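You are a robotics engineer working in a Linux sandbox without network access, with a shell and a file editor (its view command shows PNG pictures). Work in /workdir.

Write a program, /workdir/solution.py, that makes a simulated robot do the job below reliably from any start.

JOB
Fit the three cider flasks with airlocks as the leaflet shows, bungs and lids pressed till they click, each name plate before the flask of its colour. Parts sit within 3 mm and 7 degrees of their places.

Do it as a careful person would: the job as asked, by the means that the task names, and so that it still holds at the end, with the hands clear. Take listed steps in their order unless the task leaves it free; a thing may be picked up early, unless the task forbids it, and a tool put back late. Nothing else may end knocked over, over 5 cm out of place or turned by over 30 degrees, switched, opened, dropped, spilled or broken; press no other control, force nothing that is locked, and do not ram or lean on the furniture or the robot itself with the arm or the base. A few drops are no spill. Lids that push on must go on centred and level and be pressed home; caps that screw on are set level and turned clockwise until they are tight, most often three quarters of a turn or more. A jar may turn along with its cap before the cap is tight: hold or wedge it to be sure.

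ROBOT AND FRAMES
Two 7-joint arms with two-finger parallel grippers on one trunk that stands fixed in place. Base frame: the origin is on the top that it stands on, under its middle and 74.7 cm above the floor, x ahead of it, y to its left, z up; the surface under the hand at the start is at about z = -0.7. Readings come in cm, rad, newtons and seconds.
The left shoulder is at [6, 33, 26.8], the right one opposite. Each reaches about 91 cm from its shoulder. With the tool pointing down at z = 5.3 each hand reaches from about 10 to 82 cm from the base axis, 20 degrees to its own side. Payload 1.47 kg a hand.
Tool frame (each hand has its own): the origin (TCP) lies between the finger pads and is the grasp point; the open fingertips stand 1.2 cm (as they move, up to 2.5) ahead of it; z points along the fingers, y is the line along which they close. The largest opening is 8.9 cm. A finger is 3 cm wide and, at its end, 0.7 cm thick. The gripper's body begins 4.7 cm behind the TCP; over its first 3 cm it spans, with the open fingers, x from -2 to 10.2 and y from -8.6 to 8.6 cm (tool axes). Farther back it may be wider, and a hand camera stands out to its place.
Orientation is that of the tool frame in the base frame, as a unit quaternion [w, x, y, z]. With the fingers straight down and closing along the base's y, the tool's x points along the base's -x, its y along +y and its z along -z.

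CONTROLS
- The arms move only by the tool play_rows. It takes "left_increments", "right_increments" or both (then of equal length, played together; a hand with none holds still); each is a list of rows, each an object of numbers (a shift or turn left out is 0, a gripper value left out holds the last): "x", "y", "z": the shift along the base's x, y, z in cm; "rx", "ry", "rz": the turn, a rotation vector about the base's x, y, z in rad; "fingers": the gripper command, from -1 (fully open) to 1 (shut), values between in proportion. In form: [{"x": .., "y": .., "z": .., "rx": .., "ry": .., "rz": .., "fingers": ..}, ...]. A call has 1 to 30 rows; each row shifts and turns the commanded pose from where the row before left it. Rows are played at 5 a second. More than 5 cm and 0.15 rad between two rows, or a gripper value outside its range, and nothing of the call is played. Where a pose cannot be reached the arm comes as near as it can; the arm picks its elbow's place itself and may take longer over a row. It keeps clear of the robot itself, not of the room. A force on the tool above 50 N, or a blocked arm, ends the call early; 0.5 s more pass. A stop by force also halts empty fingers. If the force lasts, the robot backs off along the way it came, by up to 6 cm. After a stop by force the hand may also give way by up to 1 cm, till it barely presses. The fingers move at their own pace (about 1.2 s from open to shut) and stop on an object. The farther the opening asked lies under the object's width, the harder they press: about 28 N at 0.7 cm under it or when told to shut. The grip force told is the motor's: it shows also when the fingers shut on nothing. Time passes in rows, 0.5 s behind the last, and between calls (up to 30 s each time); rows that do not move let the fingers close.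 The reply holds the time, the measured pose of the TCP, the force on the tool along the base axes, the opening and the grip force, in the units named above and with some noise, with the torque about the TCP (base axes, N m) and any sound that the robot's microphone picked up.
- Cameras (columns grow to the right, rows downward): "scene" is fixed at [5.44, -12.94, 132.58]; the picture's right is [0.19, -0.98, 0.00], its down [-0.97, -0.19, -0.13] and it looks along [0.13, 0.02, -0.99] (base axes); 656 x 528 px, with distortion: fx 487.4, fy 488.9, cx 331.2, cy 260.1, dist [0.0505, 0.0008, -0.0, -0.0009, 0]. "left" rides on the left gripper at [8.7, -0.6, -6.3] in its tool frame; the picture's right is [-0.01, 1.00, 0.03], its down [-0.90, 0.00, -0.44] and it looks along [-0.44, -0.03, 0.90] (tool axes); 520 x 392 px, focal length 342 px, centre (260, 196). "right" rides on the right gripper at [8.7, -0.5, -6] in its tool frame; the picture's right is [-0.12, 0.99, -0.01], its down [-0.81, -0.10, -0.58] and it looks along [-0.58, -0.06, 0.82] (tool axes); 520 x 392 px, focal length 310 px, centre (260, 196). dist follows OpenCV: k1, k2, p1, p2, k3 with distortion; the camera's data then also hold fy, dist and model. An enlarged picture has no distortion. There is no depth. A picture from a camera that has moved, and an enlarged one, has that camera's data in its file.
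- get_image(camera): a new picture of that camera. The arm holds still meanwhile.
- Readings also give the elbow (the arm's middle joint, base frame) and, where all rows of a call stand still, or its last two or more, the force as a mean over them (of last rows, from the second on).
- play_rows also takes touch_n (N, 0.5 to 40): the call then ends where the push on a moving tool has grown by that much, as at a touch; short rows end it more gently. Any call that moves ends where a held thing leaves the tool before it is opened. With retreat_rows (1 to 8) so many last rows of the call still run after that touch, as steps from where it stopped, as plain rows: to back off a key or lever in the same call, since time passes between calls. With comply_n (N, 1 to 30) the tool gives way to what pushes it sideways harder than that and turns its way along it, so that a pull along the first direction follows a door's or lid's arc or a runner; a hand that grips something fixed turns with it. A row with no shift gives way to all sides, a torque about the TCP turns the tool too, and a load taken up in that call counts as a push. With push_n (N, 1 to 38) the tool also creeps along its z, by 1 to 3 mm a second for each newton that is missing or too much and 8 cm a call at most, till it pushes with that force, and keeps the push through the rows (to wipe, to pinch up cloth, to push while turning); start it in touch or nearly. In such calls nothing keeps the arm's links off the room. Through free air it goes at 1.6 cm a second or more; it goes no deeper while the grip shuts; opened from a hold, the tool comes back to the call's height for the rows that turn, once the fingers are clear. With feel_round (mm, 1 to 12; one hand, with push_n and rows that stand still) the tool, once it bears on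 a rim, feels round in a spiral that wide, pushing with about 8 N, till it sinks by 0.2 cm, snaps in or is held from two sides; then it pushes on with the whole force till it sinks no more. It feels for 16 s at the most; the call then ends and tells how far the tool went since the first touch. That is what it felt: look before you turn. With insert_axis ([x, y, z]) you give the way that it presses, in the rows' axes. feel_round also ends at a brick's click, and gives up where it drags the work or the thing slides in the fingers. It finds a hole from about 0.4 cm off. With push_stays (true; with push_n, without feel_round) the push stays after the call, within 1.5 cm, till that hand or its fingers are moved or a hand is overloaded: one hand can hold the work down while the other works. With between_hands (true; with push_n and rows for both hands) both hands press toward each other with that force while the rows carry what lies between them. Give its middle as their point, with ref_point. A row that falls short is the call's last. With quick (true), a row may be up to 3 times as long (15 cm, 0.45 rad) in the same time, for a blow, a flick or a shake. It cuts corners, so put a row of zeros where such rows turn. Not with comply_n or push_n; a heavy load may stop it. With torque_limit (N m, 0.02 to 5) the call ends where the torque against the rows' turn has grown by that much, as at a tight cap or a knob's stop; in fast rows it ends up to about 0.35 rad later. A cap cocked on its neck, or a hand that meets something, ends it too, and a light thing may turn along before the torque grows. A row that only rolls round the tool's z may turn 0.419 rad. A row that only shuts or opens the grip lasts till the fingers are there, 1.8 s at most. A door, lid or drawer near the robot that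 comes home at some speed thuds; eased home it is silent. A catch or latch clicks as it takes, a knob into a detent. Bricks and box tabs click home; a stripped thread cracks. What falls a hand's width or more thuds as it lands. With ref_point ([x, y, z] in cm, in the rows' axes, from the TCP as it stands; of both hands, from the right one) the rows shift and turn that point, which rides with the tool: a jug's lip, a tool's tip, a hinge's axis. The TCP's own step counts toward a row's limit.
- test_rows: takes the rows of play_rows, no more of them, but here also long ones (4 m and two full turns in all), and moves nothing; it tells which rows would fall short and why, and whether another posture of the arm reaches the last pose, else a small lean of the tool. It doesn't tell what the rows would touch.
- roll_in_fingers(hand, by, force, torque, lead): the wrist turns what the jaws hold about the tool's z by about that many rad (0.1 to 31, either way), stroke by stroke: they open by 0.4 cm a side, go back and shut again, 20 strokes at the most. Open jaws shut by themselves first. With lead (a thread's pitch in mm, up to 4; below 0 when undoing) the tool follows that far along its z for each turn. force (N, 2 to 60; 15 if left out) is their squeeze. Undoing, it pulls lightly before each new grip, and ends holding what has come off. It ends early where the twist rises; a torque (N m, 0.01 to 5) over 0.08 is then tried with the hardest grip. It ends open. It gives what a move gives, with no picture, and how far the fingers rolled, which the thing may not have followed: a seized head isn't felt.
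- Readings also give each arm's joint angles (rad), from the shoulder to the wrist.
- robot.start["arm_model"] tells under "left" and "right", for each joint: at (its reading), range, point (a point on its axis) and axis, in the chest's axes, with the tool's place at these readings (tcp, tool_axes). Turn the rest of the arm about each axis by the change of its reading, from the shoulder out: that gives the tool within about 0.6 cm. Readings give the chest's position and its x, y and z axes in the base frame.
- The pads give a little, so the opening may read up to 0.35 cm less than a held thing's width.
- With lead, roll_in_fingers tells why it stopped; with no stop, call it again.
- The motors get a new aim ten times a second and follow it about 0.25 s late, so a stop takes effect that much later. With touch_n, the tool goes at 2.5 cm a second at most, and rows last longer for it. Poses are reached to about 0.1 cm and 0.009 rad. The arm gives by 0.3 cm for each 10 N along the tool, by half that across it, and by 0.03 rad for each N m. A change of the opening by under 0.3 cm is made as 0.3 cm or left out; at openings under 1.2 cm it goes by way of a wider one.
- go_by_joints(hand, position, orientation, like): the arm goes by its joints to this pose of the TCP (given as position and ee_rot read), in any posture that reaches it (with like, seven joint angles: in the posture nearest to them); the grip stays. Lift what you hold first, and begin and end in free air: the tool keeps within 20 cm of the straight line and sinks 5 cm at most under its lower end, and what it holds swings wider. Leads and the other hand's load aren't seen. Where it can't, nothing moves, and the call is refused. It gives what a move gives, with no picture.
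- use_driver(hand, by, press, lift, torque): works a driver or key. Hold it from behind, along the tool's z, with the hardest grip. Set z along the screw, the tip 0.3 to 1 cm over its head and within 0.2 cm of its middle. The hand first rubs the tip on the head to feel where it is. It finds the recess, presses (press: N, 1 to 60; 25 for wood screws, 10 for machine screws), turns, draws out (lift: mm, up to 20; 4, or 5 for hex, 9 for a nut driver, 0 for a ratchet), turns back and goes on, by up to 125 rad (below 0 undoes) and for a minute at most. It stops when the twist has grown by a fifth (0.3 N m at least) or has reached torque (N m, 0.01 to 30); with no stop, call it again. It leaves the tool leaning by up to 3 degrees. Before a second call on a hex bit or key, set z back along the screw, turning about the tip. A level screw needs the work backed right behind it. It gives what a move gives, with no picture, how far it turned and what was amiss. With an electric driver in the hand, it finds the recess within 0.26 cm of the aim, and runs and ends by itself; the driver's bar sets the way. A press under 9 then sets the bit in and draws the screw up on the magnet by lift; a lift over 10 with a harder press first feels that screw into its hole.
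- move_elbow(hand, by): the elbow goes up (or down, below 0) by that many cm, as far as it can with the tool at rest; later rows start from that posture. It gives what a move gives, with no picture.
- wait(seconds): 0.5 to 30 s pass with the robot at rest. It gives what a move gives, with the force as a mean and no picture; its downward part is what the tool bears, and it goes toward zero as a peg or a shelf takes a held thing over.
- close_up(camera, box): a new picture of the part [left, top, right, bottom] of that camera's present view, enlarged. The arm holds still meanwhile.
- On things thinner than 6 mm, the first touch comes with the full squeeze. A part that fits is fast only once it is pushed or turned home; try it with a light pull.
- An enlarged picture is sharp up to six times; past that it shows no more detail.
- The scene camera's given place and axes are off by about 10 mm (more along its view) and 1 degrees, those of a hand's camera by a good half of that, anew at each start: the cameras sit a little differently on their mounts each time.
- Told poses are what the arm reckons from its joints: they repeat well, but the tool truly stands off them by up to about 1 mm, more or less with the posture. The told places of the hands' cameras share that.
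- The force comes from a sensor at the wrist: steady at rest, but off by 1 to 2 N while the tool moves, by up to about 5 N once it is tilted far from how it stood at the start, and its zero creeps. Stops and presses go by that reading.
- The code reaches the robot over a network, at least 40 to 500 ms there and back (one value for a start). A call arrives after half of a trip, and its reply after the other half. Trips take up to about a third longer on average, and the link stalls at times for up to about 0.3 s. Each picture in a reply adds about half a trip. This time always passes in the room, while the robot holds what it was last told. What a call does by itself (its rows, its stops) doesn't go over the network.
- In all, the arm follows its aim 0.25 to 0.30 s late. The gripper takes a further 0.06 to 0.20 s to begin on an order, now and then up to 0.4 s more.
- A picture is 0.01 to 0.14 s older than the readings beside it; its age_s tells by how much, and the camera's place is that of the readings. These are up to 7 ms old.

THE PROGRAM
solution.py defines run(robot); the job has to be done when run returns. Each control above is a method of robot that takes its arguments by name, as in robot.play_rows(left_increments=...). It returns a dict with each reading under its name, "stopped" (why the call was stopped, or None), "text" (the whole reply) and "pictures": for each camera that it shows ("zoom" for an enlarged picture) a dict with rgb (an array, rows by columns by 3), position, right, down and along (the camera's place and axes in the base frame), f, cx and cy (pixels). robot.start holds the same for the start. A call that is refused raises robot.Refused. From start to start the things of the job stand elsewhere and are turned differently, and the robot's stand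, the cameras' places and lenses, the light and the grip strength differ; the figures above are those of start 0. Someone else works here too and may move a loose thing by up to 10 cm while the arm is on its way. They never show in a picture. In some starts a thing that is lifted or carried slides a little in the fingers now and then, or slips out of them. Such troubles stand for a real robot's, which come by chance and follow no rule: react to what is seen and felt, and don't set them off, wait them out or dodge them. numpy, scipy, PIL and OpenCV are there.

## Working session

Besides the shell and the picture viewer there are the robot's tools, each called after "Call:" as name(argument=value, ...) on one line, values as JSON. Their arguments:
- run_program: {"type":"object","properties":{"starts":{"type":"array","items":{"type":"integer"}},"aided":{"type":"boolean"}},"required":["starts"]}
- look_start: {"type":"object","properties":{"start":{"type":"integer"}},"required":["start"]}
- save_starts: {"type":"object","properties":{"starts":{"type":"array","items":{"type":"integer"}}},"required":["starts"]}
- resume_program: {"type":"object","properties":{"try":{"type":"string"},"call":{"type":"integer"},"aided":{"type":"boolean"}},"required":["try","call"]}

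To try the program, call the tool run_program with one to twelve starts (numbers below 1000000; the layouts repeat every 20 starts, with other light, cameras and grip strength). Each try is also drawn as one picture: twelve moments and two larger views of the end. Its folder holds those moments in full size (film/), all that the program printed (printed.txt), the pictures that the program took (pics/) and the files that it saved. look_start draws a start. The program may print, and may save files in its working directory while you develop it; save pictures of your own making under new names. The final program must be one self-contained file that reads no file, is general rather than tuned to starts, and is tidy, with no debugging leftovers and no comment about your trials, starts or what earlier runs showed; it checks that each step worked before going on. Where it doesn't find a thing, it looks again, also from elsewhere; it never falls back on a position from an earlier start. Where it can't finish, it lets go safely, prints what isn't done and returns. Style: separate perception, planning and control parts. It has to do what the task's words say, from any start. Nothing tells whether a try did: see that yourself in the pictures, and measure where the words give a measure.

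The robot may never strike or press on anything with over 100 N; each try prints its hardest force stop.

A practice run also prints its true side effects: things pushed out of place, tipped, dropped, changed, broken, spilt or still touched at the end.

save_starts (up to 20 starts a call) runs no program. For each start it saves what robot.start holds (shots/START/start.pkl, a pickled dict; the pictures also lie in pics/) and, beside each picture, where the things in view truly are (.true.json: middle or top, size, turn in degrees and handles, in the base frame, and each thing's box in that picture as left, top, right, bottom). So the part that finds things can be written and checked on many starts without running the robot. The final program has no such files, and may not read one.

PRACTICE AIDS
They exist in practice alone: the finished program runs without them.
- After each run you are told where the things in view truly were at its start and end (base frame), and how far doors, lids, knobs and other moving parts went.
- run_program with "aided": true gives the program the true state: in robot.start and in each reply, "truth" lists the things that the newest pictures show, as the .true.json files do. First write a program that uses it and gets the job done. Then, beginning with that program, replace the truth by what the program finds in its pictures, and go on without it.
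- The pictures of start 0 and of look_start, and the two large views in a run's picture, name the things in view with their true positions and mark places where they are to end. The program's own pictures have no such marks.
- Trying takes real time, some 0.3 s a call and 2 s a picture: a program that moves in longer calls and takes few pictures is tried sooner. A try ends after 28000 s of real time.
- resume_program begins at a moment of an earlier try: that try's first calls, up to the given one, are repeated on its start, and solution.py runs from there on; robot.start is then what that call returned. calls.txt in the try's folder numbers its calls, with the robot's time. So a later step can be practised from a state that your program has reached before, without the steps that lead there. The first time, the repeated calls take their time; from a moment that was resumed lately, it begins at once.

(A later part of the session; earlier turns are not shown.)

```bash
cd /workdir; ls; wc -l src/*; cat src/00_head* src/10_models* src/15_robot*
```

```text
data
dev
pics
runs
shots
solution.py
src
start0
tmp
    98 src/00_head.py
   296 src/10_models.py
   203 src/15_robot.py
   267 src/20_perception.py
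   191 src/25_finding.py
   222 src/27_parts.py
   113 src/28_near.py
   487 src/30_planning.py
   561 src/40_control.py
  2438 total
"""Fits three cider flasks with their name plates and airlocks.

The file has five parts: geometry, models of the things and of the robot, perception,
planning and control. Lengths are in cm, angles in rad, forces in N, and poses are
4 x 4 matrices in the base frame unless said otherwise.
"""
import itertools
from contextlib import suppress
from dataclasses import dataclass, field, replace
from functools import cache, cached_property

import cv2
import numpy as np
from scipy.spatial.transform import Rotation

# ======================================================================================
# Geometry
# ======================================================================================

X, Y, Z = np.eye(3)
inverse = np.linalg.inv


def length(vectors):
    return np.sqrt(np.einsum("...i,...i", vectors, vectors))


def unit(vectors):
    return vectors / np.maximum(length(vectors), 1e-9)[..., None]


def wrapped(angles):
    return (angles + np.pi) % (2 * np.pi) - np.pi


def full_circle(count):
    return np.arange(count) * 2 * np.pi / count


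def level_direction(angles):
    return np.stack([np.cos(angles), np.sin(angles), np.zeros_like(angles)], axis=-1)


def shifted(offset):
    """The translation by an offset, or by each of many."""
    offset = np.asarray(offset, float)
    pose = np.tile(np.eye(4), offset.shape[:-1] + (1, 1))
    pose[..., :3, 3] = offset
    return pose


def turned(axis, angle=1.0):
    """The rotation about an axis by an angle, or by each of many."""
    vector = np.asarray(axis, float) * np.asarray(angle, float)[..., None]
    pose = np.tile(np.eye(4), vector.shape[:-1] + (1, 1))
    if vector.size:
        matrices = Rotation.from_rotvec(vector.reshape(-1, 3)).as_matrix()
        pose[..., :3, :3] = matrices.reshape(vector.shape + (3,))
    return pose


def from_axes(axes, position):
    """The pose whose x, y and z axes are given."""
    return shifted(position) @ turned(Rotation.from_matrix(np.transpose(axes)).as_rotvec())


def carried(pose, points):
    """Points given in the frame of a pose, or of each of many, seen from outside it."""
    points = np.asarray(points, float)
    offset = pose[..., :3, 3] if points.ndim == 1 else pose[..., None, :3, 3]
    return points @ np.swapaxes(pose[..., :3, :3], -1, -2) + offset


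def difference(start, goal):
    """The shift and the rotation vector that lead from one pose to another."""
    turn = Rotation.from_matrix(goal[:3, :3] @ start[:3, :3].T).as_rotvec()
    return goal[:3, 3] - start[:3, 3], turn


def nudged(pose, shift, turn):
    """A pose shifted, and turned about its own origin."""
    origin = pose[:3, 3]
    return shifted(origin + shift) @ turned(turn) @ shifted(-origin) @ pose


def at_level(pose, level):
    """A pose raised or lowered to a height."""
    return shifted((level - pose[2, 3]) * Z) @ pose


def straight_line(start, goal, stride, swing=0.1):
    """Evenly spaced poses from just after start up to goal."""
    shift, turn = difference(start, goal)
    count = int(np.ceil(max(length(shift) / stride, length(turn) / swing, 1e-6)))
    shares = np.arange(1, count + 1)[:, None] / count
    return list(nudged(start, shares * shift, shares * turn))


# ======================================================================================
# Models: the things of the job, at their nominal size
# ======================================================================================


def line(start, end, spacing=1.0):
    """Samples of a straight edge, each a point and a tangent."""
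    start, end = np.asarray(start, float), np.asarray(end, float)
    count = int(np.clip(round(length(end - start) / spacing), 1, 24))
    points = start + (np.arange(count)[:, None] + 0.5) / count * (end - start)
    return np.hstack([points, np.tile(unit(end - start), (count, 1))])


def circle(diameter, z, x=0.0, y=0.0, spacing=0.4):
    angles = full_circle(int(np.clip(round(np.pi * diameter / spacing), 8, 36)))
    points = level_direction(angles) * diameter / 2 + (x, y, z)
    return np.hstack([points, level_direction(angles + np.pi / 2)])


def rectangle(xs, ys, z, spacing=1.0):
    corners = [(xs[i], ys[j], z) for i, j in ((0, 0), (1, 0), (1, 1), (0, 1), (0, 0))]
    return np.vstack([line(a, b, spacing) for a, b in zip(corners, corners[1:])])


def carried_edges(pose, edges):
    return np.hstack([carried(pose, edges[:, :3]), edges[:, 3:] @ pose[:3, :3].T])


def covered_aside(body, eye, edges, gaps):
    """For each gap and edge, whether the eye sees the body at that distance on both sides of the edge."""
    rays = edges[:, :3] - eye
    aside = np.multiply.outer(np.outer(gaps, (-1, 1)), unit(np.cross(edges[:, 3:], rays)))
    probes = eye + 5 * (rays + aside).reshape(-1, 3)
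    return body.hides(eye, probes, 0.0).reshape(len(gaps), 2, -1).all(axis=1)


@dataclass(eq=False)
class Solid:
    """A box, or a drum along its own z; its outline is sampled if it has a spacing."""

    frame: np.ndarray
    half: np.ndarray
    is_round: bool
    spacing: float

    @cached_property
    def inward(self):
        return inverse(self.frame)

    @cached_property
    def corners(self):
        if self.is_round:
            ring = level_direction(full_circle(16))
            signs = np.vstack([ring - Z, ring + Z])
        else:
            signs = np.array(list(itertools.product((-1, 1), repeat=3)))
        return carried(self.frame, signs * self.half)

    @cached_property
    def creases(self):
        x, y, z = self.half
        if self.is_round:
            return [circle(2 * x, level, spacing=self.spacing) for level in (-z, z)]
        faces = [rectangle((-x, x), (-y, y), level, self.spacing) for level in (-z, z)]
        return faces + [line((a, b, -z), (a, b, z), self.spacing) for a in (-x, x) for b in (-y, y)]

    def outline(self, eye):
        """The creases, and for a drum the two flanks, that bound the solid as an eye sees it."""
        edges = list(self.creases)
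        if self.is_round:
            x, y, _ = carried(self.inward, eye)
            radius, _, z = self.half
            aside = np.arccos(radius / max(np.hypot(x, y), radius))
            for foot in radius * level_direction(np.arctan2(y, x) + np.array([-aside, aside])):
                edges.append(line(foot - z * Z, foot + z * Z, self.spacing))
        edges = carried_edges(self.frame, np.vstack(edges))
        return edges[~covered_aside(self, eye, edges, [0.005])[0]]

    def distance(self, points):
        local = carried(self.inward, points)
        beyond = np.abs(local) - self.half
        if self.is_round:
            beyond = beyond[:, 1:]
            beyond[:, 0] = length(local[:, :2]) - self.half[0]
        return length(np.maximum(beyond, 0)) + np.minimum(beyond.max(axis=1), 0)

    def hides(self, eye, points, grown):
        """Whether the solid, grown by a margin, lies between an eye and each point."""
        eye = carried(self.inward, eye)
        rays = carried(self.inward, points) - eye + 1e-9
        half = self.half + grown
        first, second = (-half - eye) / rays, (half - eye) / rays
        enter, leave = np.minimum(first, second), np.maximum(first, second)
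        if self.is_round:
            square = length(rays[:, :2]) ** 2
            nearest = -(rays[:, :2] @ eye[:2]) / square
            chord = nearest ** 2 - (eye[:2] @ eye[:2] - half[0] ** 2) / square
            chord = np.sign(chord) * np.sqrt(np.abs(chord))
            enter[:, 0], leave[:, 0] = nearest - chord, nearest + chord
        return np.maximum(enter.max(axis=1), 0) < np.minimum(leave.min(axis=1), 1)


def box(xs, ys, zs, spacing=0.0, frame=np.eye(4)):
    limits = np.array([xs, ys, zs], float)
    return Solid(frame @ shifted(limits.mean(axis=1)), np.ptp(limits, axis=1) / 2, False, spacing)


def drum(diameter, zs, x=0.0, y=0.0, spacing=0.0):
    half = np.array([diameter, diameter, zs[1] - zs[0]]) / 2
    return Solid(shifted((x, y, np.mean(zs))), half, True, spacing)


def around(middle, size):
    return middle - size / 2, middle + size / 2


@dataclass(eq=False)
class Shape:
    """A union of solids with marks, which are further edges on its surface."""

    name: str
    solids: list
    marks: list = field(default_factory=list)

    @cached_property
    def corners(self):
        return np.vstack([solid.corners for solid in self.solids])

    @cached_property
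    def middle(self):
        return (self.corners.min(axis=0) + self.corners.max(axis=0)) / 2

    @cached_property
    def radius(self):
        return length(self.corners - self.middle).max()

    def carried(self, frame):
        """The shape moved, or stretched, by a matrix."""
        return Shape(self.name, [replace(solid, frame=frame @ solid.frame) for solid in self.solids],
                     [carried_edges(frame, mark) for mark in self.marks])

    def hides(self, eye, points, grown):
        return np.any([solid.hides(eye, points, grown) for solid in self.solids], axis=0)

    def edges(self, eye, gap):
        """The outlines and marks that an eye sees, but for those that run less than a gap inside the silhouette."""
        edges = np.vstack([solid.outline(eye) for solid in self.solids if solid.spacing] + self.marks)
        edges = edges[~self.hides(eye, edges[:, :3], -0.01)]
        inside, well_inside = covered_aside(self, eye, edges, [0.005, gap])
        return edges[~inside | well_inside]


@dataclass(eq=False)
class Thing:
    """A shape at a pose and a size."""

    shape: Shape
    pose: np.ndarray
    scale: float = 1.0

    @property
    def middle(self):
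        return self.to_world(self.shape.middle)

    @property
    def radius(self):
        return self.shape.radius * self.scale

    @property
    def corners(self):
        return self.to_world(self.shape.corners)

    def to_world(self, points):
        return carried(self.pose, np.multiply(points, self.scale))

    def to_local(self, points):
        return (points - self.pose[:3, 3]) @ self.pose[:3, :3] / self.scale

    def distance(self, points):
        local = self.to_local(points)
        return self.scale * np.min([solid.distance(local) for solid in self.shape.solids], axis=0)

    def hides(self, eye, points, grown=0.0):
        return self.shape.hides(self.to_local(eye), self.to_local(points), grown)

    def edges(self, eye, gap=0.3):
        edges = self.shape.edges(self.to_local(eye), gap)
        return self.to_world(edges[:, :3]), edges[:, 3:] @ self.pose[:3, :3].T


# The rack's origin is on the table under its middle; y points to its back.
FLASK_XS = (-12.5, 0.0, 12.5)
FLASK_Y = 2.85
FLASK_WIDTH = 10.2
SLOT_Y = -6.98
BOARD_TOP = 1.6
YOKE_TOP = 15.1
NECK_TOP = 17.7
LABEL_HEIGHT = 5.0

RACK = Shape(
    "rack",
    [box(around(0, 40.0), around(0, 17.5), (0, BOARD_TOP), 1.2),
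     box(around(0, 40.0), around(FLASK_Y, 6.0), (14.25, YOKE_TOP), 1.0)]
    + [drum(1.3, (BOARD_TOP, 15.6), x, FLASK_Y) for x in (-19.0, 19.0)]
    + [drum(width, zs, x, FLASK_Y) for x in FLASK_XS for width, zs in (
        (FLASK_WIDTH, (BOARD_TOP, 10.0)), (9.2, (10.0, 11.5)), (7.2, (11.5, 13.0)), (4.3, (13.0, NECK_TOP)))]
    + [box(around(x, 2.3), around(y, 2.3), (0, 0.3)) for x in (-21.15, 21.15) for y in (-2.75, 4.15)],
    [rectangle(around(x, 4.9), around(SLOT_Y, 0.9), BOARD_TOP, 0.4) for x in FLASK_XS]
    + [circle(4.3, NECK_TOP, x, FLASK_Y, 1.0) for x in FLASK_XS])

BLOCK_SLOTS = (-7.8, 0.0, 7.8)
BLOCK_FLOOR = 0.6
BLOCK = Shape("slotted block", [box(around(0, 21.88), around(0, 5.2), (0, 1.62), 1.0)])
REST = Shape("airlock rest", [box(around(0, 18.87), around(0, 5.63), (0, 2.8), 1.0)],
             [circle(1.2, 2.8, x) for x in (-6.6, 0.0, 6.6)])
LEAFLET = Shape("leaflet", [box(around(0, 43.0), (0, 0.2), (0, 31.1), 2.0, turned(X, -0.507)),
                            box(around(0, 40.0), (8.0, 19.7), (0, 13.0)),
                            box(around(0, 40.0), (14.0, 17.0), (0, 24.0))])

# The rack is screwed to a bench that stands against a wall; both have their origin under the rack's middle.
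BENCH = Shape("bench", [box(around(0, 140.0), (-38.2, 49.8), (-0.1, 0), 3.0)])
WALL = Shape("wall", [box(around(0, 600), (48.8, 150), (-100, 200))])


@dataclass
class Grip:
    """A place where the fingers can hold a part."""

    width: float
    low: float  # how near to the part's foot the fingers reach
    cost: float = 0.0
    spin: float = 0.0  # from the part's y to the line along which they close
    aside: float = 0.0  # how far they stop short of its middle


@dataclass(eq=False, kw_only=True)
class Kind(Shape):
    """A kind of part. Its origin is in the middle of its foot."""

    tint: tuple  # redness, yellowness and brightness against the table, as logarithms of ratios
    tint_spread: tuple
    seat: tuple  # y and z of its place in the rack
    depth: float  # how far it goes into, or over, what takes it
    grips: list
    squeeze: float  # how far the fingers are told to close beyond its width
    press: float  # the force with which it is pressed home
    tilts: tuple  # at which it can lie once it has fallen over, in degrees; it is laid down at the first
    is_round: bool = True
    clicks: bool = False
    let_go: float = 0.0  # how far above its place the fingers have to leave it

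    @cached_property
    def height(self):
        """The height of its broad part."""
        return self.corners[length(self.corners[:, :2]) > 1, 2].max()


PLATES = [Kind(f"{colour} name plate",
               [box(around(0, 4.81), around(0, 0.83), (0.27, 4.6), 0.3),
                box(around(0, 4.47), around(0, 0.5), (0, 0.27), 0.3)],
               tint=tint, tint_spread=(0.17, 0.2, 0.6), seat=(SLOT_Y, 0.5), depth=1.1,
               grips=[Grip(0.8, 2.4), Grip(0.8, 2.4, 0.15, aside=1.4), Grip(4.81, 2.9, 0.2, spin=np.pi / 2)],
               squeeze=1.2, press=8, tilts=(90,), is_round=False)
          for colour, tint in (("red", (0.9, 0.17, -0.3)), ("yellow", (0.18, 0.95, 0.0)),
                               ("green", (-0.38, 0.48, -0.3)))]
NAME_HEIGHT = 2.85  # a plate bears its name on both faces
BUNG = Kind("bung",
            [drum(4.1, (1.46, 2.9), spacing=0.35), drum(3.82, (2.9, 3.03), spacing=0.35),
             drum(2.93, (0.55, 1.46), spacing=0.35), drum(2.7, (0, 0.55), spacing=0.35)],
            [circle(1.42, 3.03), circle(1.42, 0.0), circle(3.82, 3.03, spacing=0.7)],
            tint=(0.73, 0.5, -0.2), tint_spread=(0.17, 0.2, 0.6),
            seat=(FLASK_Y, 16.26), depth=1.45, grips=[Grip(4.05, 1.85)],
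            squeeze=1.5, press=40, tilts=(90, 65, 180), clicks=True)
CUP = Kind("cup",
           [drum(4.2, (2.86, 7.42), spacing=0.35), drum(0.92, (0, 2.86), spacing=0.35), drum(1.0, (7.42, 7.84))],
           [circle(3.69, 7.42), circle(0.67, 7.84)],
           tint=(0.01, 0.06, -0.3), tint_spread=(0.07, 0.09, 1.1),
           seat=(FLASK_Y, 16.66), depth=2.6, grips=[Grip(4.15, 4.3), Grip(4.15, 5.8, 0.6)],
           squeeze=0.8, press=12, tilts=(90, 164))
BELL = Kind("bell", [drum(2.485, (0, 3.39), spacing=0.25), drum(2.18, (3.39, 3.6))],
            [circle(1.9, 0.0), circle(2.18, 3.6, spacing=0.2)],
            tint=(-0.38, -0.43, -0.3), tint_spread=(0.17, 0.2, 0.6),
            seat=(FLASK_Y, 21.16), depth=3.3, grips=[Grip(2.47, 2.5), Grip(2.47, 3.15, 0.25)],
            squeeze=0.7, press=0, tilts=(90, 180), let_go=0.7)
LID = Kind("lid",
           [drum(4.84, (0, 1.24), spacing=0.4), drum(3.97, (1.24, 2.34), spacing=0.4), drum(3.67, (2.34, 2.49))],
           [circle(4.4, 0.0), circle(3.67, 2.49)],
           tint=(0.07, 0.08, -1.1), tint_spread=(0.09, 0.11, 0.4),
           seat=(FLASK_Y, 23.28), depth=0.8, grips=[Grip(4.3, 1.4), Grip(4.9, 0.3, 0.5)],
           squeeze=1.5, press=40, tilts=(107, 180), clicks=True)
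AIRLOCK = [BUNG, CUP, BELL, LID]
KINDS = PLATES + AIRLOCK
FURNITURE = [LEAFLET, BLOCK, REST]


# ======================================================================================
# Models: the robot
# ======================================================================================

FULL_OPENING = 8.88
PAD_WIDTH = 3.1
PAD_GIVE = 0.19  # how much less than the width of a held part the opening reads
EDGE_ON_WIDTH = 1.5  # of a held part that is thinner than this, the camera sees only an edge


def beads(start, end, radius, count):
    """A row of spheres, each a centre and a radius."""
    return np.column_stack([np.linspace(start, end, count), np.full(count, radius)])


# The links of the right arm, pointing straight up, from its shoulder; each with the joint before it.
# The left arm is its mirror image.
LINKS = (
    (0, beads((0, 0, -8), (0, 0, -4), 5.2, 2)),
    (0, beads((0, 0, 0), (0, 0, 0), 6.2, 1)),
    (0, beads((0, 3.5, -3.5), (0, 3.5, -3.5), 5.0, 1)),
    (1, beads((0, 6.5, 0), (0, 7.5, 9), 5.0, 3)),
    (1, beads((0, 4.5, 12), (0, 0, 18), 5.0, 3)),
    (2, beads((0.5, 0, 23), (5.25, 1, 29.3), 4.9, 3)),
    (3, beads((5.25, -3, 29.3), (5.25, -7, 29.3), 4.9, 2)),
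    (3, beads((1, -7, 32), (-2.5, -2, 41), 4.9, 3)),
    (4, beads((-2.5, 0, 45), (-2.5, 0, 49), 4.5, 2)),
    (4, beads((-2.5, -4, 54), (-2.5, -6, 63.5), 4.0, 3)),
    (5, beads((-2.5, -2, 63.5), (-2.5, 1, 63.5), 4.4, 2)),
    (5, beads((-10.1, 0, 62), (-10.1, 0, 71), 4.4, 4)),
)
MAST = np.vstack([beads((-2, 0, 14), (-14, 0, 72), 3.0, 16), beads((-14, 0, 80), (-14, 0, 80), 8.5, 1)])
MAST_FOOT = Shape("foot of the mast", [drum(11.2, (-1, 4.0)), drum(9.0, (4.0, 9.0)),
                                       box((-16.0, 7.5), around(0, 5.6), (8.2, 11.4))])
ARM_FOOT = Shape("foot of an arm", [box((-9.6, 8.3), around(0, 13.4), (-1, 0)), drum(12.6, (0, 1.6)),
                                    drum(9.8, (1.6, 17.0)), box((-11.0, 0), around(0, 5.0), (0, 8.0))])
# The robot lets no hand come nearer to the foot of an arm than this.
ARM_GUARD = Shape("guard", [drum(13.5, (-1, 10.5), x=1.9), drum(14.8, (-1, 19.0))])


def finger_swing(opening):
    """The angle of the parallel links that carry a finger."""
    return np.arcsin((opening / 2 - 0.9) / 5.5)


def fingertip(opening):
    """How far the fingertips stand ahead of the TCP."""
    return 5.5 * np.cos(finger_swing(opening)) - 3.0


def finger_shape(opening):
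    """The two fingers in the tool frame."""
    half, tip = opening / 2, fingertip(opening)
    solids = []
    for side in (-1, 1):
        solids.append(box(around(0, PAD_WIDTH), (side * half, side * (half + 0.7)), (tip - 4.6, tip)))
        solids.append(box(around(0, 1.8), (side * (half + 0.1), side * (half + 1.35)), (tip - 5.4, tip - 0.9)))
    return Shape("fingers", solids)


def hand_spheres(opening, mount):
    """Spheres that cover the gripper and its camera, in the tool frame."""
    half, tip, swing = opening / 2, fingertip(opening), finger_swing(opening) + 0.5
    knuckle = np.array([0, 3.5 + 4.7 * np.sin(swing), 4.7 * np.cos(swing) - 9.1])
    side = np.vstack(
        [beads((x, half + 0.35, tip - 0.35), (x, half + 0.35, tip - 4.2), 0.37, 5) for x in (-1.2, 1.2)]
        + [beads((0, half + 0.35, tip - 0.35), (0, half + 0.35, tip - 0.35), 0.37, 1),
           beads((0, half + 0.7, tip - 1.5), (0, half + 0.7, tip - 3.5), 0.7, 3),
           beads((0, half + 1.1, tip - 4.6), (0, half + 2.6, tip - 6.1), 0.9, 2),
           beads(knuckle, (0, 3.5, -9.1), 0.8, 4),
           beads((0, 2.6, -7.2), (0, 2.6, -9.5), 2.6, 2)])
    lens = carried(mount, (0, 0, -2.3))
    return np.vstack([side, side * (1, -1, 1, 1),
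                      beads((0, 0, -7.0), (0, 0, -7.0), 2.5, 1),
                      beads((0, 0, -11.5), (0, 0, -17), 4.2, 3),
                      beads((-3.7, 0, -9.5), (-3.7, 0, -10.3), 2.1, 2),
                      beads(lens, lens, 2.5, 1),
                      beads((4.5, 0, -11.7), (7.5, 0, -9.8), 0.9, 3)])


def carried_spheres(pose, spheres):
    centres = carried(pose, spheres[:, :3])
    return np.concatenate([centres, np.broadcast_to(spheres[:, 3:], centres.shape[:-1] + (1,))], axis=-1)


def camera_pose(picture):
    return from_axes([picture["right"], picture["down"], picture["along"]], picture["position"])


class Arm:
    """The kinematics of an arm, its camera's mount and its latest readings."""

    def __init__(self, side, start):
        self.side = side
        self.read(start)
        model, chest = start["arm_model"][side], np.array(start["chest position"])
        self.lowest, self.highest = np.transpose(model["range"])
        undone, axes, pivots = np.eye(4), [], []
        for point, axis, angle in zip(model["point"], model["axis"], model["at"]):
            pivots.append(carried(undone, chest + point))
            axes.append(unit(undone[:3, :3] @ axis))
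            undone = shifted(pivots[-1]) @ turned(axes[-1], -angle) @ shifted(-pivots[-1]) @ undone
        self.axes, self.pivots, self.shoulder = np.array(axes), np.array(pivots), pivots[0]
        self.senses = np.sign(self.axes.sum(axis=1))
        self.upright_tool = undone @ from_axes(model["tool_axes"], chest + model["tcp"])
        self.twists = np.zeros((7, 4, 4))
        self.twists[:, :3, :3] = np.cross(np.eye(3), self.axes[:, None])
        self.twists[:, :3, 3] = np.cross(self.pivots, self.axes)
        self.mount = inverse(self.tool) @ camera_pose(start["pictures"][side])
        self.mount_error = np.eye(4)
        self.parking = self.posture
        self.shunned = []  # postures in which a step has lately failed
        self.way_back = []  # the tool poses by which it has come down from cruise level
        self.load = None  # the part in its fingers, in the tool frame

    def read(self, reply):
        w, x, y, z = reply[f"{self.side}_ee_rot"]
        turn = Rotation.from_quat([x, y, z, w]).as_rotvec()
        self.tool = shifted(reply[f"{self.side}_position"]) @ turned(turn)
        self.posture = np.array(reply[f"{self.side}_joint angles"])
        self.opening = float(np.clip(reply[f"{self.side}_gripper_width"], 0, FULL_OPENING))
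        self.is_gripping = reply[f"{self.side}_gripper_force"] > 4 and self.opening > 0.3

    @property
    def heading(self):
        """How far inward the hand stands from straight ahead of the shoulder, in degrees."""
        x, y, _ = self.tool[:3, 3] - self.shoulder
        return np.degrees(np.arctan2(y, x)) * self.senses[0]

    def frames(self, postures):
        """How each link is displaced from where it is when the arm points straight up."""
        angles = np.asarray(postures)[..., None, None]
        frames = np.eye(4) + np.sin(angles) * self.twists + (1 - np.cos(angles)) * (self.twists @ self.twists)
        for joint in range(1, 7):
            frames[..., joint, :, :] = frames[..., joint - 1, :, :] @ frames[..., joint, :, :]
        return frames

    def tool_at(self, postures):
        return self.frames(postures)[..., 6, :, :] @ self.upright_tool

    def link_spheres(self, postures):
        frames = self.frames(postures) @ shifted(self.shoulder)
        mirror = (1, self.senses[0], 1, 1)
        return np.concatenate([carried_spheres(frames[..., joint, :, :], row * mirror) for joint, row in LINKS], -2)

    def spheres(self, posture):
        hand = carried_spheres(self.tool_at(posture), hand_spheres(self.opening, self.mount))
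        return np.vstack([self.link_spheres(posture), hand])

    def slack(self, postures):
        """How far the joint nearest to the end of its range is from it."""
        return np.minimum(postures - self.lowest, self.highest - postures).min(axis=-1)

    def follow(self, posture, poses):
        """The postures of least joint motion along tool poses, or None if one is out of reach."""
        postures = []
        for pose in poses:
            for _ in range(8):
                frames = self.frames(posture)
                tool = frames[6] @ self.upright_tool
                shift, turn = difference(tool, pose)
                error = np.concatenate([shift / 30, turn])
                if length(error) < 2e-3:
                    break
                axes = np.einsum("jab,jb->ja", frames[:, :3, :3], self.axes)
                pivots = np.einsum("jab,jb->ja", frames[:, :3, :3], self.pivots) + frames[:, :3, 3]
                rates = np.hstack([np.cross(axes, tool[:3, 3] - pivots) / 30, axes])
                step = rates @ np.linalg.solve(rates.T @ rates + 1e-3 * np.eye(6), error)
                posture = posture + step / max(1.0, np.abs(step).max() / 0.15)
            else:
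                return None
            postures.append(posture)
        return np.array(postures)

    def solve(self, poses, swivels=24):
        """Postures that reach tool poses, each with the index of its pose.

        The last joint is sampled; the other six then follow in closed form.
        """
        upper, fore = self.pivots[3] - self.shoulder, self.pivots[4] - self.pivots[3]
        hands = np.asarray(poses) @ inverse(self.upright_tool)
        x, y, _ = (carried(inverse(hands), self.shoulder) - self.pivots[6]).T
        index, swivel, wrist_side, shoulder_side = (
            grid.ravel() for grid in np.meshgrid(np.arange(len(hands)), full_circle(swivels), (-1, 1), (-1, 1)))
        q7 = swivel - np.arctan2(y, x)[index]
        wrists = hands[index] @ shifted(self.pivots[6]) @ turned(Z, -q7) @ shifted(-self.pivots[6])
        span = carried(wrists, self.pivots[4]) - self.shoulder
        bend = (length(span) ** 2 - upper @ upper - fore @ fore) / (2 * length(upper) * length(fore))
        q4 = np.arctan2(upper[0], upper[2]) - np.arctan2(fore[0], fore[2]) + np.arccos(np.clip(bend, -1, 1))
        in_forearm = carried(turned(Y, -q4), upper) + fore
        x, y, z = np.einsum("nba,nb->an", wrists[:, :3, :3], span)
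        lean = in_forearm[:, 2] / np.hypot(x, z)
        q6 = wrist_side * np.arccos(np.clip(lean, -1, 1)) - np.arctan2(x, z)
        q5 = np.arctan2(0, in_forearm[:, 0]) - np.arctan2(y, x * np.cos(q6) + z * np.sin(q6))
        rest = wrists @ turned(Y, -q6) @ turned(Z, -q5) @ turned(Y, -q4)
        q1 = np.arctan2(shoulder_side * rest[:, 1, 2], shoulder_side * rest[:, 0, 2])
        q2 = shoulder_side * np.arccos(np.clip(rest[:, 2, 2], -1, 1))
        q3 = np.arctan2(shoulder_side * rest[:, 2, 1], -shoulder_side * rest[:, 2, 0])
        postures = wrapped(np.column_stack([q1, q2, q3, q4, q5, q6, q7]) * self.senses)
        valid = (np.abs(bend) < 1) & (np.abs(lean) < 1) & (self.slack(postures) > 0)
        return postures[valid], index[valid]
```

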